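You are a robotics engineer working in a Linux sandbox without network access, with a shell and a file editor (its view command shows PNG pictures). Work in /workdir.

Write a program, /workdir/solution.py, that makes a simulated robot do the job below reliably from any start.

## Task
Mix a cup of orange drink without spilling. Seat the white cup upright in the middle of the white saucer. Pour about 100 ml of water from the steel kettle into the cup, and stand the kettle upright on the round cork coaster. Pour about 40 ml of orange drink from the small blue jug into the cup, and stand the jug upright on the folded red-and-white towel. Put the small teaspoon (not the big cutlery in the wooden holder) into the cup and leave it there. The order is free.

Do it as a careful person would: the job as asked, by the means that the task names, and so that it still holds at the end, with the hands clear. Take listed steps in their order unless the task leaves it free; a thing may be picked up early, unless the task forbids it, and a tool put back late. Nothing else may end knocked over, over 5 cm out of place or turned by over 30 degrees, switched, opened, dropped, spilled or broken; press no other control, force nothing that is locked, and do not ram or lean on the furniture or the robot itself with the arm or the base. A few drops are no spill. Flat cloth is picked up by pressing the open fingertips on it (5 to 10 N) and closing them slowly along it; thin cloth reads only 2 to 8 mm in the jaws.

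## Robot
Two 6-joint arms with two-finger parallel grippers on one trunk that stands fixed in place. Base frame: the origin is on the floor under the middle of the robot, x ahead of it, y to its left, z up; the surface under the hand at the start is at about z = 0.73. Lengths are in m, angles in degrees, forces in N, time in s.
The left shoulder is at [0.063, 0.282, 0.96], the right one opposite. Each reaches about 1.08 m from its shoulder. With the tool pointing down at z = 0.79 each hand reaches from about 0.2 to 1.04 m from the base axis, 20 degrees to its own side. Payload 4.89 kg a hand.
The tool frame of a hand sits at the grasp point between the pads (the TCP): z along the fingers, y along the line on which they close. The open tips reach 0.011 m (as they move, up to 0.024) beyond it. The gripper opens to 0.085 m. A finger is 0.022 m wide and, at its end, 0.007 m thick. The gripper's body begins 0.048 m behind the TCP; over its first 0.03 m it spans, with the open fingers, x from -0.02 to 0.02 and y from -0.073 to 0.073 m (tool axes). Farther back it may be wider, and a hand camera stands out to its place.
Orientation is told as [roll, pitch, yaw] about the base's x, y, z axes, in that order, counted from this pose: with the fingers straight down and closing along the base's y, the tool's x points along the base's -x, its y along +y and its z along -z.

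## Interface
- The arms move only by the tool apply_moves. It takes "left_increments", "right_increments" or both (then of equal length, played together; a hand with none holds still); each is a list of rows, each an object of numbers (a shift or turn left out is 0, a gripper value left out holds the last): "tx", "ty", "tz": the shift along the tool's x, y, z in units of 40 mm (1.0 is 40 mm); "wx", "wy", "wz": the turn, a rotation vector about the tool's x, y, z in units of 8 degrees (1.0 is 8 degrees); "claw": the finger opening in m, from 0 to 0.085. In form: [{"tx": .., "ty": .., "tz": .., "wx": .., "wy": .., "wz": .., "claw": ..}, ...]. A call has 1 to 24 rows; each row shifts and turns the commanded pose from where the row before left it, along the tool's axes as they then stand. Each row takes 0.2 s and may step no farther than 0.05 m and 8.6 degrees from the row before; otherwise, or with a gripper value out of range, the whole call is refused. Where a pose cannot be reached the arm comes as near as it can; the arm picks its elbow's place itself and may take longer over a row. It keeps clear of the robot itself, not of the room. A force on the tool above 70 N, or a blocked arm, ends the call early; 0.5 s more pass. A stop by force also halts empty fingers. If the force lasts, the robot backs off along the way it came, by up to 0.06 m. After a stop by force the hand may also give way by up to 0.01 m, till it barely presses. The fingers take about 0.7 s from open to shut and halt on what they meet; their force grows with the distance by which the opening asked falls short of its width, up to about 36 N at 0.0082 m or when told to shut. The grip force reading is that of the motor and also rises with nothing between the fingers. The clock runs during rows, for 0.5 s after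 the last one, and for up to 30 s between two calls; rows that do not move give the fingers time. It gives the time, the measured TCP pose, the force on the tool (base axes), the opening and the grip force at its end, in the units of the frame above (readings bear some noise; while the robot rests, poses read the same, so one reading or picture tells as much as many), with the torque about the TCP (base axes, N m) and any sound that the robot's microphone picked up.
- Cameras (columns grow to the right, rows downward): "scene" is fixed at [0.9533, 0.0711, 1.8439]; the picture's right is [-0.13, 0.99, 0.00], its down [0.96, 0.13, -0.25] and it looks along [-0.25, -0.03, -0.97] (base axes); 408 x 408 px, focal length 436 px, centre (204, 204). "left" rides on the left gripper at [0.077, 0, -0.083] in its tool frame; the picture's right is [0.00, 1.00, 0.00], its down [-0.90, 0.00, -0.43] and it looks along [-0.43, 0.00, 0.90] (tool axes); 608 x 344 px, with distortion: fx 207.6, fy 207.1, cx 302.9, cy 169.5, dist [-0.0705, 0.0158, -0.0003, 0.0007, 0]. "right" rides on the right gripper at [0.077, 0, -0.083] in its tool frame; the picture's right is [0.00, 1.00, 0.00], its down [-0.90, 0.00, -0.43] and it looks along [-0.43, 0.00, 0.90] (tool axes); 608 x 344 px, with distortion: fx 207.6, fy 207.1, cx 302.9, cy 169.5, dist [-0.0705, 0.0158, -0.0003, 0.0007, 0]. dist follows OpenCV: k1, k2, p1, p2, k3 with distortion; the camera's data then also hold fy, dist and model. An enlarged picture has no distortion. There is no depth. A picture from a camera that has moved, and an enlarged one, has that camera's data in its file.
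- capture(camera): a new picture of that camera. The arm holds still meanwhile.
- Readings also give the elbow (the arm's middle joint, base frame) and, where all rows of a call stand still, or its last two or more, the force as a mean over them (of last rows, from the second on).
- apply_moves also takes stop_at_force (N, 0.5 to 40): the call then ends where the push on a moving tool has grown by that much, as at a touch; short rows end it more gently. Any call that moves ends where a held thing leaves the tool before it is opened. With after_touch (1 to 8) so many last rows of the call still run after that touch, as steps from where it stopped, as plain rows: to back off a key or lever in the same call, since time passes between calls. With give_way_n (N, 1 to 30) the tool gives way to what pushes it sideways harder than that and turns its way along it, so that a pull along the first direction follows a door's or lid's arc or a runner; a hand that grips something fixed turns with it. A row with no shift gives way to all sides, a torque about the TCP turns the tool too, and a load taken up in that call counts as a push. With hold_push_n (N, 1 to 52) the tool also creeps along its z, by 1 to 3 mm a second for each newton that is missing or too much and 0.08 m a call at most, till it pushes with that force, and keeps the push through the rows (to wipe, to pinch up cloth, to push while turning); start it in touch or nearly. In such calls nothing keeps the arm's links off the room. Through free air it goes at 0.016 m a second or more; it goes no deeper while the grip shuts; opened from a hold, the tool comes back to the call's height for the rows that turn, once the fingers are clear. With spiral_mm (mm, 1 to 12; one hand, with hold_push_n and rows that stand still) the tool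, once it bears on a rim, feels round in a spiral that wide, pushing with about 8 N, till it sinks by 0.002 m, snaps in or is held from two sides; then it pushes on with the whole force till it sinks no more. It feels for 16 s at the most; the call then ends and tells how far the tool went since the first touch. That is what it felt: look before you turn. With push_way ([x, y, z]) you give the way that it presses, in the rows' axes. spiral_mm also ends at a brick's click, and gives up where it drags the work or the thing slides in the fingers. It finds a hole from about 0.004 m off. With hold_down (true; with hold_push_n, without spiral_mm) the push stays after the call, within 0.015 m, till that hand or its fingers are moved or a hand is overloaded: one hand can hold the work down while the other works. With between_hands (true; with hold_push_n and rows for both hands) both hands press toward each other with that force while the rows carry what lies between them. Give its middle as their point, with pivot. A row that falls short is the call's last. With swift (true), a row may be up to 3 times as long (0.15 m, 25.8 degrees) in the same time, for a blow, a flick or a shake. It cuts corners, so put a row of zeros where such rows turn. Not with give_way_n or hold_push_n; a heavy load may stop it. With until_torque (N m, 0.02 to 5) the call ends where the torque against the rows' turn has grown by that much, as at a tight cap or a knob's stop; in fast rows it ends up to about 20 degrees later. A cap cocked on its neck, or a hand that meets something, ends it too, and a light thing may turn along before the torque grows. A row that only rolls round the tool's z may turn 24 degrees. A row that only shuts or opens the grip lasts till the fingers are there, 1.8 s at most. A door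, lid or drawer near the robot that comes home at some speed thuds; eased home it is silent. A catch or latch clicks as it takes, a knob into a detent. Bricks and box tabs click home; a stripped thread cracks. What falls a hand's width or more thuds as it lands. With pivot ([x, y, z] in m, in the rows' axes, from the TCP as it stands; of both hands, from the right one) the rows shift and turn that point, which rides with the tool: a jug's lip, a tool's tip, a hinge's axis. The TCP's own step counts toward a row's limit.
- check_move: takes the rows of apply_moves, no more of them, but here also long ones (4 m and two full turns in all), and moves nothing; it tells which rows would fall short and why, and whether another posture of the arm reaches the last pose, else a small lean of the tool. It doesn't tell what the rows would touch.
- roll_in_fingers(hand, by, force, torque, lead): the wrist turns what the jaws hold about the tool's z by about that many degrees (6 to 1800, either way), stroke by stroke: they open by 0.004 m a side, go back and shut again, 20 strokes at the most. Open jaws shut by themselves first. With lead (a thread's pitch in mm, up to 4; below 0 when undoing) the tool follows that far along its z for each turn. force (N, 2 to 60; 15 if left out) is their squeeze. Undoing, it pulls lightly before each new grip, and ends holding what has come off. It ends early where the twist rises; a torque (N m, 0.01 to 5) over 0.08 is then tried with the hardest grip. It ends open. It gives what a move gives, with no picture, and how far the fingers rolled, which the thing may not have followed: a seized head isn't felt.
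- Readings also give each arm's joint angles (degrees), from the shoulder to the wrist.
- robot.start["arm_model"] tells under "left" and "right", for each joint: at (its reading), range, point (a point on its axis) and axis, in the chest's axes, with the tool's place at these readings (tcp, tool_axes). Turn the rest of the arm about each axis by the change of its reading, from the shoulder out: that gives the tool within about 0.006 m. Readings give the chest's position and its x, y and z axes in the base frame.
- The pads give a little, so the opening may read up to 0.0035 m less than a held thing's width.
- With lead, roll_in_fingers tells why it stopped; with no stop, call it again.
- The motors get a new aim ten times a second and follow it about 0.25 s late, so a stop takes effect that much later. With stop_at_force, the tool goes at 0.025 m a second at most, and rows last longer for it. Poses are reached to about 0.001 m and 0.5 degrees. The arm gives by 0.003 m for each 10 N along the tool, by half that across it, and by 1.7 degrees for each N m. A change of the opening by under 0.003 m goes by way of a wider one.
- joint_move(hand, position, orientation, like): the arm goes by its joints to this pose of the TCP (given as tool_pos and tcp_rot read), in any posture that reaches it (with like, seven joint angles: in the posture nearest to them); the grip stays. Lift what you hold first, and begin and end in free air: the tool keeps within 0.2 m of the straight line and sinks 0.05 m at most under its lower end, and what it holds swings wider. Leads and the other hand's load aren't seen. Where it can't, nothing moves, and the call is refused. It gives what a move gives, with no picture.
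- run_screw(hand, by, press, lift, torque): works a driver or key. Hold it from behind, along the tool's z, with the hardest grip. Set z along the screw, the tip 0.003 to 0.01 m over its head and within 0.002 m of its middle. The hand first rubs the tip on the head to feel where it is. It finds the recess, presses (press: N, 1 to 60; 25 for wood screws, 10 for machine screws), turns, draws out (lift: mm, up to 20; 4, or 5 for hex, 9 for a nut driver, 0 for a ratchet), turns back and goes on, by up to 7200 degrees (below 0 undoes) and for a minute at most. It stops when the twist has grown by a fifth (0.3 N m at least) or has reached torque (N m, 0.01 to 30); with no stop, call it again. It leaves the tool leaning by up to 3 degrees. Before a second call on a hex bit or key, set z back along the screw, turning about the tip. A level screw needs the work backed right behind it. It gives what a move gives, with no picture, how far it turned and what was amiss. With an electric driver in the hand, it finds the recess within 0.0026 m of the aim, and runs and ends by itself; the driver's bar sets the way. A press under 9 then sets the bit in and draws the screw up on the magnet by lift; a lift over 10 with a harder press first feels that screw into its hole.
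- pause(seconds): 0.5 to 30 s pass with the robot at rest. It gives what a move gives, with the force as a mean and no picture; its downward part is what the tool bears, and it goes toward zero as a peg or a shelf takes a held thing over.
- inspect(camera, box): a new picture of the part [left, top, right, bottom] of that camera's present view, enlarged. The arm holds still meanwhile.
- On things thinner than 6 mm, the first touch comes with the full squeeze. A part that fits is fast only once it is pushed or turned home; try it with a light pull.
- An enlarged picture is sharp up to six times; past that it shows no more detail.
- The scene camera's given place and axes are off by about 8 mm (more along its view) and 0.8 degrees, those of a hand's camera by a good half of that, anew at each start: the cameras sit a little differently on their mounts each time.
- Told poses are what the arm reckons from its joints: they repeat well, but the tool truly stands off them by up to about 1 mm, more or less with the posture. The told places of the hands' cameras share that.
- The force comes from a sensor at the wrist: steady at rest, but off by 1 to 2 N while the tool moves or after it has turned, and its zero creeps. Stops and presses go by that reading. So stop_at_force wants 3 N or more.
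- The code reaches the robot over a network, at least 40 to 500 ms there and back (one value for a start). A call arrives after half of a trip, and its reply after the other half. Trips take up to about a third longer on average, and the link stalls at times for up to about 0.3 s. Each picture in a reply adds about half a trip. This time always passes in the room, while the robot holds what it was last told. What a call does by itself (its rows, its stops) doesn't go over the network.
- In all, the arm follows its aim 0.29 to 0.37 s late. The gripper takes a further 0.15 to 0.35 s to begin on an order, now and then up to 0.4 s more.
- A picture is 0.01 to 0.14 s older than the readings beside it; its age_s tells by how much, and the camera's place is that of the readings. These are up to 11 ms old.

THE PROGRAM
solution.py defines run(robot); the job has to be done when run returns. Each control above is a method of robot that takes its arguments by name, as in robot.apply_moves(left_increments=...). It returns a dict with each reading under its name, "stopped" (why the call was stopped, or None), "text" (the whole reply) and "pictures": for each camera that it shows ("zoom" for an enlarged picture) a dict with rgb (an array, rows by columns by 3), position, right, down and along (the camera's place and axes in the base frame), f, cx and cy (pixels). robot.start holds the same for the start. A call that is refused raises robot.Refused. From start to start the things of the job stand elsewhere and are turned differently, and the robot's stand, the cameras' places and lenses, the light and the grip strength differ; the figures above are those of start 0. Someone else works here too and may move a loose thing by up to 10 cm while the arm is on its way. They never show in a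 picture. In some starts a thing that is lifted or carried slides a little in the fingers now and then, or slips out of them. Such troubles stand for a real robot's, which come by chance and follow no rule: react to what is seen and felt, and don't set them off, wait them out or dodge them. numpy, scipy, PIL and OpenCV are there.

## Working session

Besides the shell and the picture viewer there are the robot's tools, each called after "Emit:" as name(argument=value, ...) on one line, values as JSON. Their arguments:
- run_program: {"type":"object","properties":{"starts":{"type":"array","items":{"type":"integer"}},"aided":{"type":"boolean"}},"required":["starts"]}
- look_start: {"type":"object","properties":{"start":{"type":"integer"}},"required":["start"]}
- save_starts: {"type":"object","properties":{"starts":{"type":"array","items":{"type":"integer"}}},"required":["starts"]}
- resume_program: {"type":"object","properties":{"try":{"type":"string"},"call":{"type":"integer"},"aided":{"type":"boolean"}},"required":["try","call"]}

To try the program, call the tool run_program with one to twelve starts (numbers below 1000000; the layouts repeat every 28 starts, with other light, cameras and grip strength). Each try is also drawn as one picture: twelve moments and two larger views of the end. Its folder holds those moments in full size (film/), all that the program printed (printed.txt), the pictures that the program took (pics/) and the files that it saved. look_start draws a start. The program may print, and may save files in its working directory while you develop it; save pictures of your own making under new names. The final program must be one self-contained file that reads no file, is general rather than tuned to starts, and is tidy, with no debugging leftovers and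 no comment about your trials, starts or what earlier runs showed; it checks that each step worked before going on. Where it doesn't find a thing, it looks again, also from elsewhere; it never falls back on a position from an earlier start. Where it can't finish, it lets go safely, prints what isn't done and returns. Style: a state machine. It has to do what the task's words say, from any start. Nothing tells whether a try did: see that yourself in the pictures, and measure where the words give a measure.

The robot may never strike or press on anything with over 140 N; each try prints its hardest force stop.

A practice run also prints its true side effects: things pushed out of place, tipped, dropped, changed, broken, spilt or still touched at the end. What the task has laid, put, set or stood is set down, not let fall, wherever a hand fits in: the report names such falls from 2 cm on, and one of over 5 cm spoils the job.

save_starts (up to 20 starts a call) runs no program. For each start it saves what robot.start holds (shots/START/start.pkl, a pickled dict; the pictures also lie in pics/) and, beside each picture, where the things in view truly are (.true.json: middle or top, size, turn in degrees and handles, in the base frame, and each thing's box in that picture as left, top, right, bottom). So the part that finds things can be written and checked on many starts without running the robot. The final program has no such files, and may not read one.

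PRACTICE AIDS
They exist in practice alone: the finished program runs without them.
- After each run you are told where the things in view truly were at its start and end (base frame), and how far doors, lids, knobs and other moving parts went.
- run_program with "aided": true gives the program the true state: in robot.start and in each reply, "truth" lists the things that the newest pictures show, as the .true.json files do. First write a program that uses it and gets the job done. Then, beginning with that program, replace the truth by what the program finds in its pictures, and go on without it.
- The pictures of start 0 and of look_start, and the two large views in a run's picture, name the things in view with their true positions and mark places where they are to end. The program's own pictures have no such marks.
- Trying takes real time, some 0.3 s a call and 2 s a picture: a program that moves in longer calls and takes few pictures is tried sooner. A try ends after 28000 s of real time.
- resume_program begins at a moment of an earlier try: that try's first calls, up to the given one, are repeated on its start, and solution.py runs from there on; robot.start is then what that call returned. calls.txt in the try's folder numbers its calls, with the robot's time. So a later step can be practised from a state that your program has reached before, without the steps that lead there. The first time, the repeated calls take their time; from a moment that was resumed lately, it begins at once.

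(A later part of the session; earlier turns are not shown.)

```bash
cd /workdir; cat src/50_room* src/60_eyes* src/70_plans*
```

```text
# ---------------------------------------------------------------- free ways

@contextmanager
def supposed(thing, pose):
    """For a while, take a thing to stand at a pose (or, with None, nowhere)."""
    before = thing.pose, thing.held
    thing.pose, thing.held = pose, False
    try:
        yield
    finally:
        thing.pose, thing.held = before


class Room:
    """What is known of the table, and which ways over it are free."""

    def __init__(self, arms, things):
        self.arms, self.things = arms, things
        self.flat_things = [thing for thing in things if thing.columns[0][2] < 0.02]
        self.floor = TABLE + 0.22       # above everything, until the things are found
        self.wall = 1.0

    def partner(self, arm):
        return self.arms[1 - self.arms.index(arm)]

    def nearer_first(self, place):
        return sorted(self.arms, key=lambda arm: np.linalg.norm(arm.base - place))

    def standing_things(self):
        return [thing for thing in self.things if thing.pose is not None and not thing.held]

    def gaps(self, spheres, spare=()):
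        """From each ball to the nearest of the wall and the standing things that are not spared."""
        gap = self.wall - spheres[..., 0]
        for thing in self.standing_things():
            for x, radius, top in () if thing in spare else thing.columns:
                offset = spheres[..., :3] - carried(thing.pose, X * x)
                out, up = np.hypot(offset[..., 0], offset[..., 1]) - radius, offset[..., 2] - top
                gap = np.minimum(gap, np.where((out > 0) & (up > 0), np.hypot(out, up), np.maximum(out, up)))
        return gap - spheres[..., 3]

    def slack(self, arm, angles, opening, load=NO_LOAD, spare=(), other=None):
        """The room to spare at each row of joint angles. Fingers and load may touch what is spared."""
        spheres = arm.bulk(angles, opening, load)
        other = self.partner(arm).bulk_now() if other is None else other
        limbs = spheres[:, Arm.ELBOW:Arm.LOAD]
        folded = [ball_gaps(row[Arm.FINGERS - 3:], row[:Arm.FOREARM_END]).min() for row in spheres]
        return np.min([self.gaps(spheres[:, :Arm.FINGERS]).min(1) - 0.008,
                       self.gaps(spheres[:, Arm.FINGERS:], spare).min(1) - 0.008,
                       (limbs[..., 2] - limbs[..., 3]).min(1) - self.floor - 0.005,
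                       ball_gaps(spheres, other).min(1) - 0.04,
                       np.array(folded) - 0.01], axis=0)

    def admits(self, hold, pose):
        """Whether the open hand can come to its grasp, or leave it, with the thing at a pose."""
        arm, thing, grasp = hold
        angles = arm.solve(line(backed(pose @ grasp.pose, grasp.standoff), pose @ grasp.pose), grasp.flipped)
        with supposed(thing, pose):
            return angles is not None and self.slack(
                arm, angles, grasp.opening, spare=(thing,), other=self.partner(arm).bulk_at_home).min() >= 0

    def bears(self, hold, poses, spare=()):
        """Whether a hold can take its thing through these poses, no more cramped than at the ends."""
        angles = hold.angles(poses)
        if angles is None:
            return False
        with supposed(hold.thing, None):
            slack = self.slack(hold.arm, angles, hold.thing.widths[1], hold.load, (*spare, *self.flat_things),
                               self.partner(hold.arm).bulk_at_home)
        return slack[-1] > -0.006 and slack.min() > min(0.0, slack[0], slack[-1]) - 0.002

    def carry_way(self, hold, start, goal, spare=()):
        """Poses that bring a thing from start to goal as low as may be, or None."""
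        if not self.bears(hold, goal[None], spare):
            return None
        short = wrap(yaw_of(goal) - yaw_of(start))
        aside = unit(np.cross(goal[:3, 3] - start[:3, 3] + 1e-9, Z))
        leans = [np.linalg.inv(standing(pose[:3, 3], yaw_of(pose))) @ pose for pose in (start, goal)]
        for height, swerve, spin in itertools.product(
                (0.035, 0.09, 0.14), (0, 0.09, -0.09), (short, short - math.copysign(360, short))):
            a, b = (np.append(pose[:2, 3], max(pose[2, 3], TABLE + height)) for pose in (start, goal))
            shares = np.linspace(0, 1, 2 + int(max(flat_distance(start, goal) / 0.015, abs(spin) / 4)))
            across = [standing(a + share * (b - a) + swerve * math.sin(math.pi * share) * aside,
                               yaw_of(start) + share * spin) for share in shares] @ between(*leans, shares)
            poses = np.concatenate([line(start, across[0]), across, line(across[-1], goal)])
            if self.bears(hold, poses, spare):
                return poses
        return None

    def travel(self, arm, goal):
        """Bring an empty hand to a pose by a free way, over what lies between."""
        end, up, home, down = (arm.solve(pose[None], arm.flipped) for pose in (
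            goal, raised(arm.pose, 0.16), arm.flipped_home if arm.flipped else arm.home, raised(goal, 0.16)))
        if end is None:
            raise Trouble(f"the {arm.side} arm cannot reach that far")
        shares = np.linspace(0, 1, 30)[:, None]
        arch = np.sin(np.pi * shares) ** 0.7 * [0, -1, 0, -1, 0, 0]
        for stops, height in itertools.product(((), (up,), (down,), (up, down), (up, home, down)), (0, 7, 14, 24)):
            corners = [arm.angles, *(stop for stop in stops if stop is not None), end]
            angles = np.concatenate([a + shares * (b - a) + height * arch for a, b in zip(corners, corners[1:])])
            slack = self.slack(arm, angles, arm.opening)
            within = (angles >= arm.limits[:, 0] - 2) & (angles <= arm.limits[:, 1] + 2)
            if within.all() and slack.min() >= min(0.015, slack[0], slack[-1]) - 0.002:
                arm.follow(arm.frames(angles)[4])
                return
        raise Trouble(f"no free way for the {arm.side} arm")

    def go_home(self, arm):
        """Bring an empty hand out of the way, with its wrist the usual way up."""
        if arm.flipped:
            self.go_home(self.partner(arm))
            self.travel(arm, arm.flipped_home)
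            arm.switch_wrist()
        elif apart(arm.pose, arm.home)[0] > 0.01:
            self.travel(arm, arm.home)

    def in_sight(self, eye, points, blinds, spare):
        """For each point: whether neither these balls nor a thing stands between it and an eye."""
        rays = np.pad(np.linspace(points, eye, 30)[1:], ((0, 0), (0, 0), (0, 1)))
        return np.minimum(self.gaps(rays, spare), ball_gaps(rays, blinds)).min(0) > 0

# ---------------------------------------------------------------- looking

SURVEY = [("left", (0.55, 0.2, TABLE), 8), ("left", (0.92, 0.2, TABLE + 0.1), 32),
          ("right", (0.55, -0.17, TABLE), 8), ("right", (0.92, -0.15, TABLE + 0.1), 32)]
WIDER_SURVEY = [("left", (0.5, 0.42, TABLE), 5), ("left", (0.8, 0.42, TABLE), 20), ("left", (0.72, 0.05, TABLE), 5),
                ("right", (0.48, -0.05, TABLE), 0), ("right", (0.75, -0.35, TABLE), 15)]
TABLE_CORNERS = np.array([(0.33, -0.48), (1.12, 0.58)])


def viewpoint(target, distance, steep, azimuth, roll=0, above=18):
    """The tool pose whose camera sees a target above the fingers; steep is off the vertical."""
    sight = heading(azimuth) * math.sin(math.radians(steep)) - Z * math.cos(math.radians(steep))
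    camera = pointing(target - distance * sight, sight, heading(azimuth + 90)) @ turn(Z, roll) @ turn(X, -above)
    return camera @ np.linalg.inv(CAMERA_MOUNT)


class Eyes:
    """Finds things with the cameras on the hands."""

    def __init__(self, link, room):
        self.link, self.room = link, room
        self.arms = {arm.side: arm for arm in room.arms}
        self.wood = {}
        self.mount_errors = {side: np.eye(4) for side in self.arms}

    def snap(self, arm, target, half):
        """An enlarged view of what lies within half of a target."""
        lens = self.link.robot.start["pictures"][arm.side]
        local = carried(np.linalg.inv(arm.pose @ CAMERA_MOUNT), target)
        corners = carried(pointing(local, local, X), rings([(half, 0)], 8))
        rays = np.clip(corners[:, :2] / np.maximum(corners[:, 2:], 0.01), -1.8, 1.8)
        bend = np.polyval([lens["dist"][1], lens["dist"][0], 1], (rays ** 2).sum(1, keepdims=True))
        pixels = np.clip(lens["f"] * rays * bend + (lens["cx"], lens["cy"]), 0, lens["rgb"].shape[1::-1])
        box = [*pixels.min(0).astype(int).tolist(), *pixels.max(0).astype(int).tolist()]
        picture = self.link.call("inspect", camera=arm.side, box=box)["pictures"]["zoom"]
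        if arm.side not in self.wood:
            self.wood[arm.side] = wood_colour(picture)
        view = View(picture, self.mount_errors[arm.side], self.wood[arm.side])
        view.hide(arm.bulk_now()[Arm.FINGERS:Arm.LOAD])
        view.hide(self.room.partner(arm).bulk_now()[:Arm.LOAD])
        return view

    def look(self, arm, target, half, distance, steep, swing=0, roll=0, above=18):
        """Go and look at a target, as nearly as the arm's reach and the room allow."""
        azimuth = bearing(target - arm.base) + swing
        for more, back, share in itertools.product((0, 8, 16, 24, 32, 40), (0, 0.06), (1, -1, 0.5, -0.5)):
            pose = viewpoint(target, distance + back, steep + more, azimuth, roll * share, above)
            angles = arm.solve(pose[None])
            if angles is not None and self.room.slack(arm, angles, arm.opening)[0] > 0.015:
                self.room.travel(arm, pose)
                return self.snap(arm, target, half)
        raise Trouble(f"the {arm.side} arm finds no place to look from")

    def match(self, thing, view, low, high):
        """The thing's best pose in a view between two corners, and how sure it is (0: not at all)."""
        hidden = view.hidden.copy()
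        for other in self.room.things:
            if other.pose is not None and other.level > thing.level:
                view.hide_thing(other)
        score, pose = search(thing, view, np.maximum(low, TABLE_CORNERS[0]), np.minimum(high, TABLE_CORNERS[1]))
        support = thing.support if thing.support and thing.support.pose is not None else None
        if support and flat_distance(pose, support.pose) < 0.7 * support.columns[0][1]:
            pose = raised(pose, support.seat)
        pose, _, share = fit(thing, [view], pose)
        sure = score * share if score > 0.4 and share > 0.42 else 0.0
        if not sure and support and isinstance(thing, Cup) and thing.pose is not None:
            pose, share = fit_rim(view, standing(thing.goal, yaw_of(thing.pose)), 0.035)
            sure = share if share > 0.62 else 0.0
        view.hidden = hidden
        return pose, sure

    def survey(self, things):
        """Look over the table for these things, and farther round if need be. Gives those not found."""
        views = []
        for stations in (SURVEY, WIDER_SURVEY):
            for side, target, steep in stations:
                self.room.go_home(self.room.partner(self.arms[side]))
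                views.append(self.look(self.arms[side], np.array(target), 0.25, 0.55, steep, above=14))
            self.room.wall = min(filter(None, map(far_edge, views)), default=self.room.wall)
            missing = []
            for thing in sorted(things, key=lambda thing: -thing.level):
                pose, sure = max((self.match(thing, view, *TABLE_CORNERS) for view in views), key=lambda m: m[1])
                if sure:
                    thing.pose = pose
                else:
                    missing.append(thing)
            if not missing:
                break
        return missing

    def calibrate(self, arm, saucer):
        """Learn how a camera sits on its mount from several views of the saucer."""
        self.room.go_home(self.room.partner(arm))
        self.mount_errors[arm.side] = np.eye(4)
        views = [self.look(arm, saucer.place + saucer.level * Z, 0.1, *how) for how in (
            (0.30, 10, 0, 0, 26), (0.50, 20, 0, 80, 18), (0.32, 35, 35 * arm.inward, 0, 4), (0.36, 20, 0, -50, 8))]
        pose, error, share = fit(saucer, views, saucer.pose, ON_TABLE, ON_MOUNT, spans=(0.016, 0.008, 0.004, 0.002))
        if share < 0.8:
            raise Trouble(f"the {arm.side} camera's views of the saucer disagree")
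        saucer.pose, self.mount_errors[arm.side] = pose, error

    def spot(self, thing, view):
        """Update a thing's pose from a view, if it is anywhere near where it was."""
        pose, sure = self.match(thing, view, thing.place[:2] - 0.13, thing.place[:2] + 0.13)
        if sure:
            thing.pose = pose
        return sure > 0

    def locate(self, thing):
        """Look closely at a thing, from elsewhere if it is not seen. Gives the view that shows it."""
        for steep, swing in ((0, 0), (0, 0), (25, 40), (25, -40)):
            arm, before = self.room.nearer_first(thing.place)[0], thing.pose
            self.room.go_home(self.room.partner(arm))
            view = self.look(arm, thing.place + Z * thing.level * 0.7, 0.12 + 0.4 * thing.level,
                             0.33 + 0.4 * thing.level, steep, swing)
            if self.spot(thing, view) and flat_distance(before, thing.pose) < 0.04:
                return view
        raise Trouble(f"the {thing.name} is not where it was")

    def frame(self, arm, thing):
        """A view of a thing from where the arm is."""
        points = carried(thing.pose, np.concatenate(thing.parts))
        low, high = points.min(0), points.max(0)
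        return self.snap(arm, (low + high) / 2, 0.6 * (high - low).max() + 0.015)

    def glance(self, thing, arm):
        """Update a thing's pose just before the hand goes to it; tell whether it is still there."""
        view = self.frame(arm, thing)
        if isinstance(thing, Cup):
            pose, share = fit_rim(view, thing.pose, 0.008)
        else:
            pose, _, share = fit(thing, [view], thing.pose, (0.004, 0.004, 0, 0, 0, 3))
        if share > 0.5:
            thing.pose = pose
        return share > 0.5

    def track(self, arm):
        """Update how a vessel sits in an arm's hand from the other hand's view of it."""
        _, thing, grasp = arm.hold
        view = self.frame(self.room.partner(arm), thing)
        pose, _, share = fit(thing, [view], thing.pose, IN_HAND, pivot=grasp.pose[:3, 3], spans=(0.016, 0.008, 0.004))
        if share > 0.42:
            thing.pose = pose
            arm.keep(arm.hold)
        return share > 0.42

    def find_rim(self, cup, arm):
        """Update the cup's pose from where the arm is, exactly enough to gauge the level in it."""
        pose, share = fit_rim(self.snap(arm, cup.place + 0.045 * Z, 0.062), cup.pose, 0.01)
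        if share < 0.55:
            raise Trouble("the cup is not where it was")
        cup.pose = pose

    def gauge(self, cup, arm):
        """Millilitres in the cup, as an arm sees it that has not moved since find_rim."""
        view = self.snap(arm, cup.place + 0.045 * Z, 0.062)
        if fit_rim(view, cup.pose, 0.0012)[1] < 0.45:
            raise Trouble("the cup has moved")
        return liquid_volume(view, cup.pose)


# ---------------------------------------------------------------- plans

SPINS = sorted(range(-165, 181, 15), key=abs)


def on_the_spot(pose, spin):
    return np.array([pose @ turn(Z, angle) for angle in np.linspace(0, spin, 2 + int(abs(spin) / 4))])


class Pour(NamedTuple):
    """The direction of a pour, the vessel's way to its start, and the other hand's post."""
    azimuth: float
    way: np.ndarray
    post: np.ndarray


class Planner:
    """Works out, without moving, how each step can be done. Its options come best first."""

    def __init__(self, room, cup):
        self.room, self.cup = room, cup

    def holds(self, thing, grasps):
        for arm, grasp in itertools.product(self.room.nearer_first(thing.place), grasps):
            if self.room.admits(Hold(arm, thing, grasp), thing.pose):
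                yield Hold(arm, thing, grasp)

    def ways_onto(self, hold, start):
        """Ways from start to hover over the thing's support, from where it can be set down."""
        thing = hold.thing
        for spin in SPINS:
            goal = standing(thing.goal, yaw_of(start) + spin)
            over = raised(goal, thing.hover)
            if self.room.admits(hold, goal) and self.room.bears(hold, line(over, goal), (thing.support,)):
                way = self.room.carry_way(hold, start, over, (thing.support,))
                if way is not None:
                    yield way

    def post(self, hold, poses, target, merit):
        """The merit and the pose of the best place for the other hand to watch from, clear of a carry."""
        arm, busy, options = self.room.partner(hold.arm), hold.swept(poses[::2]), []
        for azimuth, steep, distance in itertools.product(range(0, 360, 15), (32, 40, 48), (0.36, 0.44, 0.52)):
            pose = viewpoint(target, distance, steep, azimuth)
            angles = arm.solve(pose[None])
            if angles is not None and self.room.slack(arm, angles, OPEN, other=busy)[0] > 0.015:
                options.append((merit((pose @ CAMERA_MOUNT)[:3, 3]), pose))
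        return max(options, key=lambda option: option[0], default=(0, None))

    def landing_post(self, hold, way):
        """A post with a view of the support under the hovering thing."""
        thing, support = hold.thing, hold.thing.support
        edge = carried(support.pose, rings([(min(0.075, support.columns[0][1]), support.level)], 24))
        blinds = hold.swept(way[-1:])
        poses = np.concatenate([way, line(way[-1], raised(way[-1], -thing.hover))])
        return self.post(hold, poses, thing.goal + Z * thing.level / 3, lambda eye: (
            self.room.in_sight(eye, edge, blinds, (support, thing)).mean() - 0.4 + 0.5 * (eye[2] - TABLE - 0.3)))

    def over_cup(self, vessel, axes):
        """The pose of a vessel that is turned so: its lip as low and near over the cup as is safe."""
        behind = np.interp(tilt_of(axes), (0, 0.9 * vessel.dry_tilt), (0.085, 0.018))
        pose = pose_of(self.cup.place + behind * heading(yaw_of(axes)), axes[:3, :3]) @ pose_of(-vessel.lip)
        spheres = carried_balls(pose, vessel.bulk)
        lifts = np.arange(0.085, 0.3, 0.002)
        lifted = spheres + lifts[:, None, None] * [0, 0, 1, 0]
        others = [thing for thing in self.room.things if thing not in (self.cup, self.cup.support)]
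        clear = np.minimum(self.room.gaps(lifted, others), lifted[..., 2] - lifted[..., 3] - TABLE - 0.01).min(1)
        return raised(pose, lifts[np.argmax(clear > 0.015)])

    def tilted(self, vessel, azimuth, start, end):
        """A vessel's poses over the cup from one tilt to another."""
        return np.array([self.over_cup(vessel, turn(Z, azimuth + 180) @ turn(Y, -tilt))
                         for tilt in np.linspace(start, end, 2 + int(abs(end - start) / 3))])

    def pours(self, hold, start):
        vessel, options = hold.thing, []
        for azimuth in range(-180, 180, 12):
            tilts = self.tilted(vessel, azimuth, vessel.first_tilt, vessel.last_tilt)
            if self.room.bears(hold, tilts[::-1]) and self.room.bears(hold, tilts):
                way = self.room.carry_way(hold, start, tilts[0])
                if way is not None:
                    worth, post = self.pour_post(hold, azimuth, way, tilts)
                    options.append((worth - len(way) / 400, Pour(azimuth, way, post)))
        return [pour for worth, pour in sorted(options, key=lambda option: -option[0]) if worth > 0]

    def pour_post(self, hold, azimuth, way, tilts):
        """A post with a view of the far shore in the cup, and of the vessel's side."""
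        vessel, cup = hold.thing, self.cup
        blinds = hold.swept(tilts[len(tilts) * 5 // 6][None])

        def merit(eye):
            offset = eye - cup.place
            shore = cup.place + 0.02 * Z - 0.035 * heading(bearing(offset) + np.arange(-50, 51, 10))
            seen = self.room.in_sight(eye, shore, blinds, (cup, cup.support, vessel)).mean()
            aside = abs(abs(wrap(bearing(offset) - azimuth)) - vessel.watch_angle)
            return 2 * seen - 0.8 - aside / 90 - abs(unit(offset)[2] - 0.77) - abs(offset[2] - 0.25 - 0.7 * vessel.level)

        return self.post(hold, np.concatenate([way, tilts]), cup.place + 0.05 * Z, merit)

    def pouring_holds(self, vessel):
        """Holds with which the vessel can be poured; first those that can also put it in its place."""
        lesser = []
        for hold in self.holds(vessel, vessel.grasps()):
            for pour in self.pours(hold, vessel.pose)[:1]:
                if next(self.ways_onto(hold, pour.way[-1]), None) is None:
                    lesser.append(hold)
                else:
                    yield hold
        yield from lesser

    def placing_holds(self, thing):
        return (hold for hold in self.holds(thing, thing.grasps())
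                if next(self.ways_onto(hold, thing.pose), None) is not None)

    def useful_spins(self, vessel, holds):
        """Turns of a vessel on the spot, the least first, that bring it well within reach of a hold."""
        for spin in sorted(range(-300, 301, 15), key=abs)[1:]:
            poses = on_the_spot(vessel.pose, spin)
            swept = np.array([carried_balls(pose, vessel.bulk) for pose in poses])
            gaps = self.room.gaps(swept, (vessel, *self.room.flat_things)).min(1)
            if gaps.min() > min(0.006, gaps[0] - 0.004):
                with supposed(vessel, poses[-1]):
                    hold = next(holds(vessel), None)
                if hold and all(self.room.admits(hold, poses[-1] @ turn(Z, error)) for error in (-8, 8)):
                    yield spin

    def turns(self, vessel, spin):
        """Pinches, and the share of a turn that each can make; the longest first."""
        pinches = list(self.holds(vessel, vessel.pinches()))
        for share, hold in itertools.product((1, 0.75, 0.55, 0.4, 0.25), pinches):
            poses = on_the_spot(vessel.pose, spin * share)
            if self.room.bears(hold, poses) and self.room.admits(hold, poses[-1]):
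                yield hold, spin * share

    def spoon_ways(self, hold, start):
        """Ways that bring the spoon over the cup, bowl down, and the pose in which it rests there."""
        cup = self.cup
        for spin in SPINS:
            tip = standing(cup.place, yaw_of(start) + spin) @ pose_of((0.018, 0, 0.009))
            rest = tip @ turn(Y, 46) @ pose_of(-hold.thing.tip)
            over = raised(rest, 0.08)
            if self.room.admits(hold, rest) and self.room.bears(hold, line(over, rest), (cup, cup.support)):
                way = self.room.carry_way(hold, start, over)
                if way is not None:
                    yield way, rest

    def spoon_holds(self, spoon):
        return (hold for hold in self.holds(spoon, spoon.grasps()) if any(self.spoon_ways(hold, spoon.pose)))
```

```bash
cd /workdir; cat src/80_hands* src/90_job* my/dev.py my/build.sh
```

```text
# ---------------------------------------------------------------- handling

class Hands:
    """Takes, carries, sets down and pours."""

    def __init__(self, link, room, eyes, planner):
        self.link, self.room, self.eyes, self.planner = link, room, eyes, planner
        self.engaged = None         # the hold whose fingers are at its thing
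        self.origin = None          # where that thing stood

    def take(self, hold):
        """Close a hand on a thing, which stays where it stands."""
        arm, thing, grasp = hold
        self.room.go_home(self.room.partner(arm))
        if grasp.flipped:
            self.room.go_home(arm)
            arm.switch_wrist()
        arm.grip(grasp.opening)
        self.room.travel(arm, backed(thing.pose @ grasp.pose, grasp.standoff))
        if not self.eyes.glance(thing, arm):
            raise Trouble(f"the {thing.name} has gone from in front of the hand")
        self.engaged, self.origin = hold, thing.pose
        goal = thing.pose @ grasp.pose
        if arm.follow(line(arm.pose, backed(goal, grasp.standoff - 0.01), goal), SLOW, touch=7):
            raise Trouble(f"the fingers met something on the way to the {thing.name}")
        arm.grip(0)
        if not thing.widths[0] < arm.opening < thing.widths[1]:
            raise Trouble(f"the fingers missed the {thing.name}")
        arm.keep(hold)
        return arm

    def carry(self, arm, poses, pace=CAREFUL):
        """Take what an arm holds through these poses; the other arm gives way if it must."""
        other = self.room.partner(arm)
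        if arm.hold.angles(poses) is None:
            raise Trouble(f"the {arm.side} arm cannot carry the {arm.hold.thing.name} that way")
        if ball_gaps(arm.hold.swept(poses), other.bulk_now()).min() < 0.025:
            self.room.go_home(other)
        arm.follow(poses @ arm.hold.grasp.pose, pace)

    def lower(self, arm, goal, beyond=0.012):
        """Bring what an arm holds down to a goal, or as far as it can go; tell whether it touched."""
        _, thing, grasp = arm.hold
        if thing.place[2] > goal[2, 3] + 0.03:
            if arm.move(raised(goal, 0.02) @ grasp.pose, SLOW, touch=thing.press):
                return True
        return arm.move(raised(goal, -beyond) @ grasp.pose, CREEP, touch=thing.press)

    def let_go(self):
        """Open the engaged hand and draw it back the way it came."""
        (arm, _, grasp), self.engaged = self.engaged, None
        arm.forget()
        arm.grip(grasp.opening)
        arm.move(backed(arm.pose, grasp.standoff), SLOW)
        if arm.flipped:
            self.room.go_home(arm)

    def set_down(self, arm, goal):
        if not self.lower(arm, goal):
            raise Trouble(f"the {arm.hold.thing.name} finds nothing to stand on")
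        arm.hold.thing.pose = goal
        self.let_go()

    def set_on_support(self, arm):
        """Carry a thing over its support, see with the other hand that this is still there, and set it down."""
        thing, watcher = arm.hold.thing, self.room.partner(arm)
        support = thing.support
        for _ in range(4):
            way = first(self.planner.ways_onto(arm.hold, thing.pose), f"no way onto the {support.name}")
            worth, post = self.planner.landing_post(arm.hold, way)
            self.carry(arm, way)
            if worth <= 0:
                break
            self.room.travel(watcher, post)
            before = support.pose
            if not self.eyes.spot(support, self.eyes.snap(watcher, support.place, 0.17)):
                raise Trouble(f"the {support.name} is not where it was")
            if flat_distance(before, support.pose) < 0.012:
                support.pose = between(before, support.pose, 0.5)[0]
                break
        else:
            raise Trouble(f"the {support.name} does not stay in one place")
        goal = standing(thing.goal, yaw_of(way[-1]))
        self.carry(arm, line(thing.pose, raised(goal, 0.03)))
        if worth > 0 and not isinstance(thing, Cup) and self.eyes.track(arm):
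            self.carry(arm, line(thing.pose, raised(goal, 0.025)), SLOW)
        self.set_down(arm, goal)

    def put_back(self, arm):
        """Set what an arm holds down where it came from."""
        thing = arm.hold.thing
        if apart(thing.pose, self.origin)[0] < 0.006:
            self.let_go()
            return
        way = self.room.carry_way(arm.hold, thing.pose, raised(self.origin, 0.025), (thing.support,))
        if way is None:
            raise Trouble(f"no way back for the {thing.name}")
        self.carry(arm, way)
        self.set_down(arm, self.origin)

    def pour(self, arm, volume):
        """Pour from what an arm holds till the cup has that volume; the other hand watches."""
        vessel, cup, watcher = arm.hold.thing, self.planner.cup, self.room.partner(arm)
        azimuth, way, post = first(self.planner.pours(arm.hold, vessel.pose), f"no way to pour the {vessel.name}")
        self.room.travel(watcher, post)
        self.eyes.find_rim(cup, watcher)
        self.carry(arm, way)
        try:
            stages = np.linspace(vessel.first_tilt, vessel.dry_tilt, 3)
            for start, end in zip(stages, stages[1:]):
                self.watch_vessel(arm)
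                self.carry(arm, self.planner.tilted(vessel, azimuth, start, end), SLOW)
            self.watch_vessel(arm)
            self.eyes.find_rim(cup, watcher)
            return self.dose(arm, azimuth, volume)
        finally:
            if arm.hold:
                self.carry(arm, self.planner.tilted(vessel, azimuth, tilt_of(vessel.pose), vessel.first_tilt), SLOW)
                self.eyes.track(arm)

    def watch_vessel(self, arm):
        if not (self.eyes.track(arm) or self.eyes.track(arm)):
            raise Trouble(f"the {arm.hold.thing.name} is not seen in the hand")

    def tip(self, arm, azimuth, angle, pace=SLOW):
        """Tilt the vessel on by an angle, its lip staying over the cup."""
        vessel = arm.hold.thing
        angles = np.linspace(0, angle, 2 + int(abs(angle) / 3))
        self.carry(arm, np.array([self.planner.over_cup(vessel, turn(heading(azimuth + 90), part) @ vessel.pose)
                                  for part in angles]), pace)

    def dose(self, arm, azimuth, volume):
        """Tilt in small steps by the rising level, tilt back in time, and top up if it falls short."""
        vessel, cup, watcher = arm.hold.thing, self.planner.cup, self.room.partner(arm)
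        level = self.eyes.gauge(cup, watcher)
        for _ in range(3):
            if level > volume - 4:
                break
            rate, time = 0.0, self.link.time
            while level + 1.2 * rate < volume - 1.5 and tilt_of(vessel.pose) < vessel.last_tilt:
                lacking = volume - level - rate * vessel.settling
                if lacking > 1:
                    self.tip(arm, azimuth, np.clip(0.7 * lacking / vessel.ml_a_degree, 0.3, vessel.tilt_step))
                    self.eyes.track(arm)
                before, level = level, self.eyes.gauge(cup, watcher)
                rate, time = max(0.0, (level - before) / (self.link.time - time)), self.link.time
            self.tip(arm, azimuth, -5 * vessel.tilt_step, CAREFUL)
            self.link.call("pause", seconds=2.5)
            level = self.eyes.gauge(cup, watcher)
            if level < volume - 4:
                self.tip(arm, azimuth, 3 * vessel.tilt_step)
        return level


# ---------------------------------------------------------------- the job

ATTEMPTS = 5


class Job:
    """The state machine. Each state is a method that returns the next one; Trouble leads to recover."""

    def __init__(self, robot):
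        self.cup, self.jug, self.kettle = Cup(Saucer()), Jug(Towel()), Kettle(Coaster())
        self.spoon, self.holder = Spoon(), Holder()
        self.link = Link(robot)
        self.room = Room([Arm(self.link, "left"), Arm(self.link, "right")],
                         [self.cup, self.jug, self.kettle, self.spoon, self.holder,
                          self.cup.support, self.jug.support, self.kettle.support])
        self.eyes = Eyes(self.link, self.room)
        self.planner = Planner(self.room, self.cup)
        self.hands = Hands(self.link, self.room, self.eyes, self.planner)
        self.steps = {      # state: (what it does, the step that it needs)
            self.calibrate: ("calibrate the cameras", None),
            self.seat_cup: ("seat the cup on the saucer", self.calibrate),
            self.pour_drink: ("pour the orange drink", self.seat_cup),
            self.park_jug: ("stand the jug on the towel", self.calibrate),
            self.pour_water: ("pour the water", self.pour_drink),
            self.park_kettle: ("stand the kettle on the coaster", self.calibrate),
            self.add_spoon: ("put the teaspoon into the cup", self.seat_cup)}
        self.done = set()
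        self.attempts = Counter()
        self.drink = 0.0

    def run(self):
        state = self.survey
        while state:
            try:
                state = state()
            except Trouble as trouble:
                print(f"{state.__name__}: {trouble}")
                self.attempts[state] += 1
                state = self.recover if self.attempts[self.recover] < ATTEMPTS else self.give_up
        for step, (words, _) in self.steps.items():
            if step not in self.done:
                print(f"Not done: {words}")

    # States that steer

    def survey(self):
        covered = [thing for step, thing in ((self.park_kettle, self.kettle.support), (self.add_spoon, self.spoon))
                   if step in self.done]
        missing = self.eyes.survey([thing for thing in self.room.things if thing not in covered])
        unknown = [thing.name for thing in missing if thing.pose is None and thing is not self.holder]
        if unknown:
            raise Trouble("not found: " + ", ".join(unknown))
        self.room.floor = TABLE
        return self.choose

    def choose(self):
        for step, (_, needs) in self.steps.items():
            if step not in self.done and needs in (None, *self.done) and self.attempts[step] < ATTEMPTS:
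                return step
        return self.finish

    def recover(self):
        """Free the hands, then look at the table anew."""
        if self.hands.engaged:
            arm = self.hands.engaged.arm
            if arm.hold:
                arm.grip(0)
                self.hands.put_back(arm)
            else:
                self.hands.let_go()
        for arm in self.room.arms:
            self.room.go_home(arm)
        return self.survey if self.attempts[self.survey] < ATTEMPTS else None

    def give_up(self):
        """Set down what is held, right where it is, and let go."""
        with suppress(Trouble):
            arm = self.hands.engaged.arm if self.hands.engaged else None
            if arm and arm.hold:
                self.hands.lower(arm, standing((*arm.hold.thing.place[:2], TABLE), yaw_of(arm.hold.thing.pose)))
        with suppress(Trouble):
            if self.hands.engaged:
                self.hands.let_go()
        return None

    def finish(self):
        for arm in self.room.arms:
            self.room.go_home(arm)
        return None

    # States that do the steps

    def calibrate(self):
        for arm in self.room.arms:
            self.eyes.calibrate(arm, self.cup.support)
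        self.done.add(self.calibrate)
        return self.choose

    def seat_cup(self):
        self.stand(self.cup, 0.007)
        self.done.add(self.seat_cup)
        return self.choose

    def pour_drink(self):
        self.eyes.locate(self.jug)
        arm = self.take(self.jug, self.planner.pouring_holds)
        self.drink = self.hands.pour(arm, DRINK_ML)
        print(f"The cup holds {self.drink:.0f} ml of drink.")
        if self.drink < 0.8 * DRINK_ML:
            raise Trouble("too little drink came out")
        self.done.add(self.pour_drink)
        return self.choose

    def park_jug(self):
        self.stand(self.jug, 0.03)
        self.done.add(self.park_jug)
        return self.choose

    def pour_water(self):
        self.eyes.locate(self.kettle)
        arm = self.take(self.kettle, self.planner.pouring_holds)
        water = self.hands.pour(arm, self.drink + WATER_ML) - self.drink
        print(f"The cup holds {water:.0f} ml of water.")
        if water < 0.85 * WATER_ML:
            raise Trouble("too little water came out")
        self.done.add(self.pour_water)
        return self.choose

    def park_kettle(self):
        self.stand(self.kettle, 0.02)
        self.done.add(self.park_kettle)
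        return self.choose

    def add_spoon(self):
        self.eyes.locate(self.cup)
        self.eyes.locate(self.spoon)
        arm = self.take(self.spoon, self.planner.spoon_holds)
        way, rest = first(self.planner.spoon_ways(arm.hold, self.spoon.pose), "no way into the cup")
        self.hands.carry(arm, way)
        self.hands.lower(arm, rest, beyond=0)
        self.hands.let_go()
        self.eyes.locate(self.cup)
        self.done.add(self.add_spoon)
        return self.choose

    # What the steps share

    def stand(self, thing, tolerance):
        """Stand a thing on its support, and see that it stands there."""
        for _ in range(4):
            if thing.held:
                arm = self.hands.engaged.arm
                if next(self.planner.ways_onto(arm.hold, thing.pose), None) is None:
                    self.hands.put_back(arm)
                else:
                    self.hands.set_on_support(arm)
            view = self.eyes.locate(thing)
            self.eyes.spot(thing.support, view)
            if flat_distance(thing.pose, thing.support.pose) < tolerance:
                return
            self.take(thing, self.planner.placing_holds)
        raise Trouble(f"the {thing.name} does not get onto the {thing.support.name}")

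    def take(self, thing, holds):
        """Take a thing by the best of these holds; if none reaches it, first turn it on the spot."""
        for _ in range(5):
            for hold in holds(thing):
                return self.hands.take(hold)
            spin = first(self.planner.useful_spins(thing, holds), f"no hold reaches the {thing.name}")
            pinch, angle = first(self.planner.turns(thing, spin), f"no pinch can turn the {thing.name}")
            self.hands.carry(self.hands.take(pinch), on_the_spot(thing.pose, angle), SLOW)
            self.hands.let_go()
            self.eyes.locate(thing)
        raise Trouble(f"the {thing.name} does not turn")


def run(robot):
    Job(robot).run()


# ---- development wrapper
import builtins, pickle, time as _time, traceback
_log = open("log.txt", "w", buffering=1); _S = dict(n=0, truth={}, link=None, views=[], job=None)
np.set_printoptions(precision=3, suppress=True, linewidth=200)
def log(*a): builtins.print(f"{_S['link'].time if _S['link'] else 0:6.1f} #{_S['n']}", *a, file=_log)
def print(*a): builtins.print(*a); log("PRINT", *a)
_TN = {'cup': ('cup', (0.015, 0, 0.032)), 'saucer': ('saucer', (0, 0, 0.005)), 'coaster': ('coaster', (0, 0, 0.003)), 'towel': ('folded tea towel', (0, 0, 0.008)),
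       'jug': ('milk jug', (0.0198, 0, 0.05)), 'kettle': ('electric kettle', (0.0365, 0, 0.1015)), 'teaspoon': ('teaspoon', (0, 0, 0.007))}
def _true(th):
    tr = _S['truth']
    if th.name not in _TN or _TN[th.name][0] not in tr: return None
    n, o = _TN[th.name]; t = tr[n]; c = np.array(t.get('centre', t.get('top')))
    R = turn(Z, t['yaw']) @ turn(Y, -t.get('tilt', 0) * (-1 if th.name == 'teaspoon' else 1))
    if th.name == 'kettle' and 'kettle lid' in tr and t.get('tilt', 0) > 0:
        y = unit(np.array(tr['kettle lid']['axis'])); x = np.array(t['handles'][0]) - c; x = unit(x - y * (x @ y)); x = turn(y, 7.3)[:3, :3] @ x
        R = pose_of((0, 0, 0), np.column_stack([x, y, np.cross(x, y)]))
    return pose_of(c) @ R @ pose_of(-np.array(o))
def _err(th):
    P = _true(th)
    if th.pose is None: return f"{th.name} none"
    s = f"{th.name} {th.place} y{wrap(yaw_of(th.pose)):.0f} t{tilt_of(th.pose):.1f}"
    if P is None: return s
    p = th.lip if hasattr(th, 'lip') and th.held else np.zeros(3)
    s += f" err{((carried(th.pose, p) - carried(P, p)) * 1000).round().astype(int)}"
    if len(th.yaws) > 20: s += f" dy{wrap(yaw_of(th.pose) - yaw_of(P)):.1f} true_t{tilt_of(P):.1f}"
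    return s
_call = Link.call
def call(self, control, **a):
    _S['link'] = self; _S['n'] += 1; r = _call(self, control, **a)
    for t in r.get('truth') or []: _S['truth'][t['name']] = t
    if r.get('stopped'): log('STOP', r['stopped'], [r[s + '_ft_force'] for s in ('left', 'right')])
    if r.get('sound'): log('SOUND', r['sound'])
    return r
Link.call = call
def _wrap(cls, name, after=None, before=None):
    f = getattr(cls, name)
    def g(self, *a, **k):
        if before: log(name, before(self, *a, **k))
        r = f(self, *a, **k)
        if after: log(name, after(self, r, *a, **k))
        return r
    g.__name__ = name; setattr(cls, name, g)
_snap = Eyes.snap
def snap(self, arm, target, half):
    v = _snap(self, arm, target, half)
    _S['views'].append(dict(n=_S['n'], side=arm.side, mount=self.mount_errors[arm.side], wood=self.wood[arm.side], hidden=np.packbits(v.hidden), target=target,
                            poses={t.name: (t.pose, t.held) for t in self.room.things}, true={t.name: _true(t) for t in self.room.things},
                            grasps={a.side: a.hold.grasp.pose for a in self.room.arms if a.hold}, tools={a.side: a.pose for a in self.room.arms}, time=self.link.time))
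    return v
Eyes.snap = snap
_fit, _rim, _search = fit, fit_rim, search
def fit(*a, **k): r = _fit(*a, **k); _S['share'] = round(r[2], 2); return r
def fit_rim(*a, **k): r = _rim(*a, **k); _S['share'] = f"rim{r[1]:.2f}"; return r
def search(*a, **k): r = _search(*a, **k); _S['score'] = round(r[0], 2); return r
_wrap(Eyes, 'survey', lambda s, r, th: f"wall {s.room.wall:.3f} missing {[t.name for t in r]}\n    " + '\n    '.join(_err(t) for t in th))
_wrap(Eyes, 'calibrate', lambda s, r, arm, sa: f"{arm.side} {_S['share']} {s.mount_errors[arm.side][:3, 3] * 1000} {_err(sa)}")
_wrap(Eyes, 'spot', lambda s, r, th, v: f"{r} {_S['score']} {_S['share']} {_err(th)}")
_wrap(Eyes, 'glance', lambda s, r, th, arm: f"{r} {_S['share']} {_err(th)}")
_wrap(Eyes, 'track', lambda s, r, arm: f"{r} {_S['share']} {_err(arm.hold.thing)} w{arm.opening}")
_wrap(Eyes, 'find_rim', lambda s, r, cup, arm: f"{_S['share']} {_err(cup)}")
_wrap(Eyes, 'gauge', lambda s, r, cup, arm: f"{r:.1f} ml {_S['share']}")
_wrap(Hands, 'take', lambda s, r, h: f"{h.arm.side} w{h.arm.opening} F{h.arm.read('ft_force')} z{h.grasp.pose[:3, 2]} {_err(h.thing)}")
_wrap(Hands, 'lower', lambda s, r, arm, goal, **k: f"touch {r} dz {(arm.hold.thing.place - goal[:3, 3]) * 1000} F{arm.read('ft_force')} w{arm.opening} {_err(arm.hold.thing)}")
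_wrap(Hands, 'tip', before=lambda s, arm, az, angle, *a: f"{angle:.1f}")
_wrap(Hands, 'dose', before=lambda s, arm, az, v: f"az {az} eye {((s.room.partner(arm).pose @ CAMERA_MOUNT)[:3, 3] - s.planner.cup.place)}")
for _n in 'survey recover give_up finish calibrate seat_cup pour_drink park_jug pour_water park_kettle add_spoon'.split():
    _wrap(Job, _n, before=lambda s: f"======== real {_time.time() - _S['t0']:.0f}")
def run(robot):
    _S['t0'] = _time.time()
    for t in robot.start.get('truth') or []: _S['truth'][t['name']] = t
    try:
        Job(robot).run()
    except Exception:
        log(traceback.format_exc()); raise
    finally:
        pickle.dump(_S['views'], open('views.pkl', 'wb'))
cd /workdir; if [ "$1" = final ]; then cat src/*.py > solution.py; else cat src/*.py my/dev.py $1 > solution.py; fi; python -c "import ast;ast.parse(open('solution.py').read())"; wc -l solution.py
```

```bash
cd /workdir; cat my/v.py my/fake.py my/t_why.py my/t_level.py; ls runs runs/016_start5
```

```text
import sys,pickle,glob,time
for f in ('10_head','20_things','30_sight'): exec(open(f'/workdir/src/{f}.py').read())
cup,saucer,coaster,towel,jug,kettle,spoon=Cup(),Saucer(),Coaster(),Towel(),Jug(),Kettle(),Spoon()
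TN={'cup':('cup',0.015),'saucer':('saucer',0),'coaster':('coaster',0),'towel':('folded tea towel',0),'jug':('milk jug',0.0198),'kettle':('electric kettle',0.0365),'teaspoon':('teaspoon',0)}
def true_pose(tr,th):
    n,o=TN[th.name]; t=tr[n]; c=np.array(t.get('centre',t.get('top')))-o*heading(t['yaw']); c[2]=TABLE
    return standing(c,t['yaw'])
def draw(view,th,pose,im=None,col=(0,255,0),k=2):
    if im is None: im=cv2.resize(np.clip(view.colour*140,0,255).astype(np.uint8),None,fx=k,fy=k,interpolation=cv2.INTER_CUBIC)
    pts,_=outline(view,th.parts,pose)
    for p in view.project(carried(pose,pts)): cv2.circle(im,tuple(((p+0.5)*k-0.5).round().astype(int).tolist()),1,col,-1)
    return im
def crop(view,im,point,half,k=2,size=400):
    p=(view.project(point)+0.5)*k; h=half*view.scale(point)*k; s=size/(2*h)
    return cv2.warpAffine(im,np.array([[s,0,size/2-s*p[0]],[0,s,size/2-s*p[1]]]),(size,size))
def sheet(ims,cols,out='/workdir/my/m.png'):
    ims=list(ims)
    while len(ims)%cols: ims.append(ims[0]*0)
    cv2.imwrite(out,np.vstack([np.hstack(ims[i:i+cols]) for i in range(0,len(ims),cols)])[...,::-1])
def calib(d,side,keys=None):
    wood=wood_colour([v['pic'] for n,v in d['views'].items() if n.startswith('survey_'+side)][0])
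    vs=[View(v['pic'],np.eye(4),wood) for n,v in d['views'].items() if n.startswith('cal_'+side)]
    P=true_pose(d['truth'],saucer)
    p,m,s=fit(saucer,vs,P,(0.02,0.02,0,0,0,0),ON_MOUNT,spans=(0.015,0.008,0.004,0.002))
    return wood,m,p,s,len(vs)
np.set_printoptions(precision=2,suppress=True,linewidth=150)
def rectify(view,pose,e1,e2,r1,r2,res=0.00025,grid=0.01,origin=(0,0,0),gain=140,gamma=1.0):
    a=np.arange(r1[0],r1[1],res); b=np.arange(r2[1],r2[0],-res); A,B=np.meshgrid(a,b)
    P=carried(pose,(np.array(origin)+A[...,None]*e1+B[...,None]*e2).reshape(-1,3)).reshape(*A.shape,3)
    im=np.clip(cv2.remap(view.colour,view.project(P).astype(np.float32),None,cv2.INTER_LINEAR)**gamma*gain,0,255).astype(np.uint8); ov=im.copy()
    for g in np.arange(math.ceil(r1[0]/grid),r1[1]/grid):
        x=int(round((g*grid-r1[0])/res)); cv2.line(ov,(x,0),(x,len(b)),(0,255,0),1); cv2.putText(im,str(int(g*grid*1000)),(x+2,12),0,0.35,(255,255,0),1)
    for g in np.arange(math.ceil(r2[0]/grid),r2[1]/grid):
        y=int(round((r2[1]-g*grid)/res)); cv2.line(ov,(0,y),(len(a),y),(0,255,0),1); cv2.putText(im,str(int(g*grid*1000)),(2,y-2),0,0.35,(255,255,0),1)
    return cv2.addWeighted(im,0.75,ov,0.25,0)
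def hcat(ims):
    H=max(i.shape[0] for i in ims); return np.hstack([np.pad(i,((0,H-i.shape[0]),(0,0),(0,0))) for i in ims])
def vcat(ims):
    W=max(i.shape[1] for i in ims); return np.vstack([np.pad(i,((0,0),(0,W-i.shape[1]),(0,0))) for i in ims])
def save(im,out='/workdir/my/m.png'): cv2.imwrite(out,im[...,::-1])
def load(f):
    d=pickle.load(open(f,'rb')); C={s:calib(d,s) for s in ('left','right')}
    return d,{n:View(v['pic'],C[v['side']][1],C[v['side']][0]) for n,v in d['views'].items()}
import json,os
class Run:
    def __init__(s,d):
        s.d=d if d.startswith('runs') else 'runs/'+d; s.meta=pickle.load(open(s.d+'/views.pkl','rb')); s.files=sorted(glob.glob(s.d+'/pics/*zoom*.png'))
        s.idx={m['n']:i for i,m in enumerate(s.meta)}
    def pic(s,n):
        f=s.files[s.idx[n]]; p=json.load(open(f[:-4]+'.json')); p['rgb']=cv2.imread(f)[...,::-1]; return p
    def view(s,n):
        m=s.meta[s.idx[n]]; v=View(s.pic(n),m['mount'],m['wood']); v.hidden=np.unpackbits(m['hidden'])[:v.hidden.size].reshape(v.hidden.shape); v.m=m; return v
"""Offline kinematic dry run of the job with true poses."""
import sys,pickle,glob,time,json,os
src=''.join(open(f).read() for f in sorted(glob.glob('/workdir/src/*.py')))
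open('/tmp/sol_fake.py','w').write(src)
exec(compile(src,'/tmp/sol_fake.py','exec'))
TN={'cup':('cup',0.015),'saucer':('saucer',0),'coaster':('coaster',0),'towel':('folded tea towel',0),'jug':('milk jug',0.0198),'kettle':('electric kettle',0.0365),'teaspoon':('teaspoon',0)}
def layout(n):
    tr={}
    for f in glob.glob(f'/workdir/shots/{n}/pics/*.true.json'):
        for t in json.load(open(f))['things']: tr[t['name']]=t
    out={}
    for k,(nm,o) in TN.items():
        if nm not in tr: return None
        t=tr[nm]; c=np.array(t.get('centre',t.get('top')))-o*heading(t['yaw']); c[2]=TABLE; out[k]=standing(c,t['yaw'])
    return out
class FakeRobot:
    Refused=KeyError
    def __init__(s,n): s.start=pickle.load(open(f'/workdir/shots/{n}/start.pkl','rb'))
    def pause(s,**k): return {}
def setq(arm,q):
    r=arm.link.reading; P=arm.frames(q[None])[4][0]
    r[arm.side+'_joint angles']=np.insert(q,2,0); r[arm.side+'_tool_pos']=P[:3,3]
    r[arm.side+'_tcp_rot']=Rotation.from_matrix(P[:3,:3]@TOOL_DOWN).as_euler('xyz',degrees=True)
LOG=[]; W={}
def follow(arm,path,pace=FAST,touch=None):
    lim=arm.limits.copy(); arm.limits=lim+[-3,3]
    q=arm.solve(path,arm.flipped); arm.limits=lim
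    if q is None: raise Trouble('FAKE unreachable')
    d,a=apart(path[:-1],path[1:]); arm.link.reading['time_s']+=0.2*np.maximum(d/(min(pace[0],0.005) if touch else pace[0]),a/pace[1]).sum()+1.3
    hit=False
    if touch and arm.hold and pace is CREEP and not isinstance(arm.hold.thing,Spoon): q=arm.solve(raised(path[-1],0.012)[None],arm.flipped); hit=True
    setq(arm,q[-1])
    if arm.hold:
        th=arm.hold.thing; th.pose=arm.pose@np.linalg.inv(arm.hold.grasp.pose); W['true'][th.name]=th.pose
        if hasattr(th,'lip'): W['tilt'][th.name]=max(W['tilt'].get(th.name,0),tilt_of(th.pose))
    return hit
def grip(arm,o):
    e=W['job'].hands.engaged
    arm.link.reading[arm.side+'_grip_width']=o if o>0 else np.mean(e.thing.widths)
def switch(arm): setq(arm,arm.solve((arm.home if arm.flipped else arm.flipped_home)[None],not arm.flipped)[0])
Arm.follow,Arm.grip,Arm.switch_wrist=follow,grip,switch
def snap(s,arm,t,h): W['pics']+=1; s.link.reading['time_s']+=0.8
Eyes.snap=snap
Eyes.match=lambda s,th,v,lo,hi:(W['true'][th.name],1.0)
far_edge=lambda v: W['wall']
def fit(th,v,p,*a,**k): return W['true'][th.name],np.eye(4),1.0
def fit_rim(v,p,s): return W['true']['cup'],1.0
def liquid_volume(v,p): return max(0,W['tilt'].get('jug',0)-58)*4.5+max(0,W['tilt'].get('kettle',0)-64)*18
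_take=Hands.take
def take(s,h):
    g=h.grasp.pose; LOG.append(f"{h.thing.name} {h.arm.side[0]}"+(f" y{wrap(yaw_of(h.thing.pose)):.0f} "+','.join(f'{v*10:.0f}' for v in g[:3,2]) if h.thing.name in('kettle','jug') else '')); return _take(s,h)
Hands.take=take
_dose=Hands.dose
def dose(s,arm,az,v):
    w=s.room.partner(arm); e=(w.pose@CAMERA_MOUNT)[:3,3]-s.planner.cup.place
    LOG.append(f"az{wrap(az):.0f} eye{wrap(bearing(e)-az):.0f}/{math.degrees(math.acos(unit(e)[2])):.0f}/{e[2]:.2f}"); return _dose(s,arm,az,v)
Hands.dose=dose
_lp=Planner.landing_post
def lp(s,h,w):
    p=_lp(s,h,w)
    if p[0]<=0: LOG.append('NOPOST')
    return p
Planner.landing_post=lp
import builtins
def print(*a):
    if 'holds' not in a[0]: LOG.append('!! '+' '.join(map(str,a)))
def dry(n,true=None,wall=None):
    true=dict(true or layout(n)); wall=wall or WALLS[n%28][0]
    true.setdefault('cutlery holder',standing((wall-0.055,WALLS[n%28][1],TABLE),0))
    LOG.clear(); W.update(true=true,tilt={},pics=0,wall=wall)
    W['job']=j=Job(FakeRobot(n)); t=time.time(); j.run()
    return f"{n}: cpu {time.time()-t:.0f} sim {j.link.time:.0f} pics {W['pics']} | "+'; '.join(f'{k}'+(f' x{len(list(g))}' if k[0]=='!' else '') for k,g in itertools.groupby(l for l in LOG if 'Not done' not in l))+(' FAIL' if any('Not done' in l for l in LOG) else '')
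WALLS=pickle.load(open('/workdir/my/walls.pkl','rb')) if os.path.exists('/workdir/my/walls.pkl') else None
if __name__=='__main__':
    for n in map(int,sys.argv[1:]): builtins.print(dry(n),flush=True)
import sys; A=sys.argv[1:]; sys.argv=['x']
exec(open('/workdir/my/fake.py').read().split("if __name__")[0])
print=builtins.print
np.set_printoptions(precision=3,suppress=True,linewidth=170)
def setup(n,seated=True):
    j=Job(FakeRobot(n)); L=layout(n); wall=WALLS[n%28][0]; L['cutlery holder']=standing((wall-0.055,WALLS[n%28][1],TABLE),0)
    for t in j.room.things: t.pose=L[t.name]
    j.room.floor=TABLE; j.room.wall=wall
    if seated: j.cup.pose=standing(j.cup.goal,yaw_of(j.cup.pose))
    return j
def why(j,hold,poses,spare=()):
    q=hold.angles(poses)
    if q is None:
        k=[hold.angles(p[None]) is not None for p in poses]
        return 'ik'+(''.join('.' if o else 'x' for o in k[::max(1,len(k)//6)]))
    with supposed(hold.thing,None):
        s=j.room.slack(hold.arm,q,hold.thing.widths[1],hold.load,(*spare,*j.room.flat_things),j.room.partner(hold.arm).bulk_at_home)
    return 'ok' if s.min()>-0.002 else f'c{s.min()*1000:.0f}@{s.argmin()}'
if A and A[0]=='jug':
  for n in map(int,A[1:]):
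    j=setup(n); print(n,'jug',j.jug.place[:2],round(yaw_of(j.jug.pose)),'cup',j.cup.place[:2],'kettle',j.kettle.place[:2])
    for arm in j.room.arms:
        for g in j.jug.grasps()[:1]:
            h=Hold(arm,j.jug,g); r=[]
            for az in range(-180,180,30):
                t=j.planner.tilted(j.jug,az,0,j.jug.last_tilt); w=why(j,h,t)
                if w=='ok':
                    way=j.room.carry_way(h,j.jug.pose,t[0]); w='noway' if way is None else 'nopost' if j.planner.pour_post(h,az,way,t) is None else 'OK'
                r.append(f'{az}:{w}')
            print(' ',arm.side,j.room.admits(h,j.jug.pose),' '.join(r))
exec(open('/workdir/my/v.py').read())
ims=[]
for n in ['q56','p59','q59','p62','q62','p65','q65','full']:
    d=pickle.load(open(f'runs/012_start1/{n}.pkl','rb'))
    tr={t['name']:t for t in d['truth']}
    if n=='q56': wood=wood_colour(d['pic'])
    v=View(d['pic'],np.eye(4),wood)
    P=raised(true_pose(tr,cup),0.005)
    t=time.time(); Q,s=fit_rim(v,P,0.012); t1=time.time()-t
    t=time.time(); ml=liquid_volume(v,Q)
    print(n,(Q-P)[:3,3]*1000,round(s,2),round(ml,1),round(t1,2),round(time.time()-t,2))
    im=draw(v,cup,Q)
    h=np.interp(ml,np.cumsum(np.pi*np.interp(np.arange(.0055,.06,.0002),Cup.inside[:,1],Cup.inside[:,0])**2)*200,np.arange(.0055,.06,.0002))
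    r=np.interp(h,Cup.inside[:,1],Cup.inside[:,0])
    for p in v.project(carried(Q,rings([(r,h)],60))): cv2.circle(im,tuple(((p+0.5)*2-0.5).round().astype(int).tolist()),1,(255,0,0),-1)
    ims.append(crop(v,im,carried(Q,Z*0.04),0.06))
sheet(ims,4)
runs:
003_start17
004_start24
005_start22
006_start22
007_start22
008_start22
009_start1
010_start1
011_start1
012_start1
013_start0
013_start10
014_start12
014_start20
014_start26
014_start3
014_start36
014_start5
015_start20
016_start0
016_start27
016_start5

runs/016_start5:
calls.txt
film
film.png
log.txt
pics
printed.txt
solution.py
views.pkl
```

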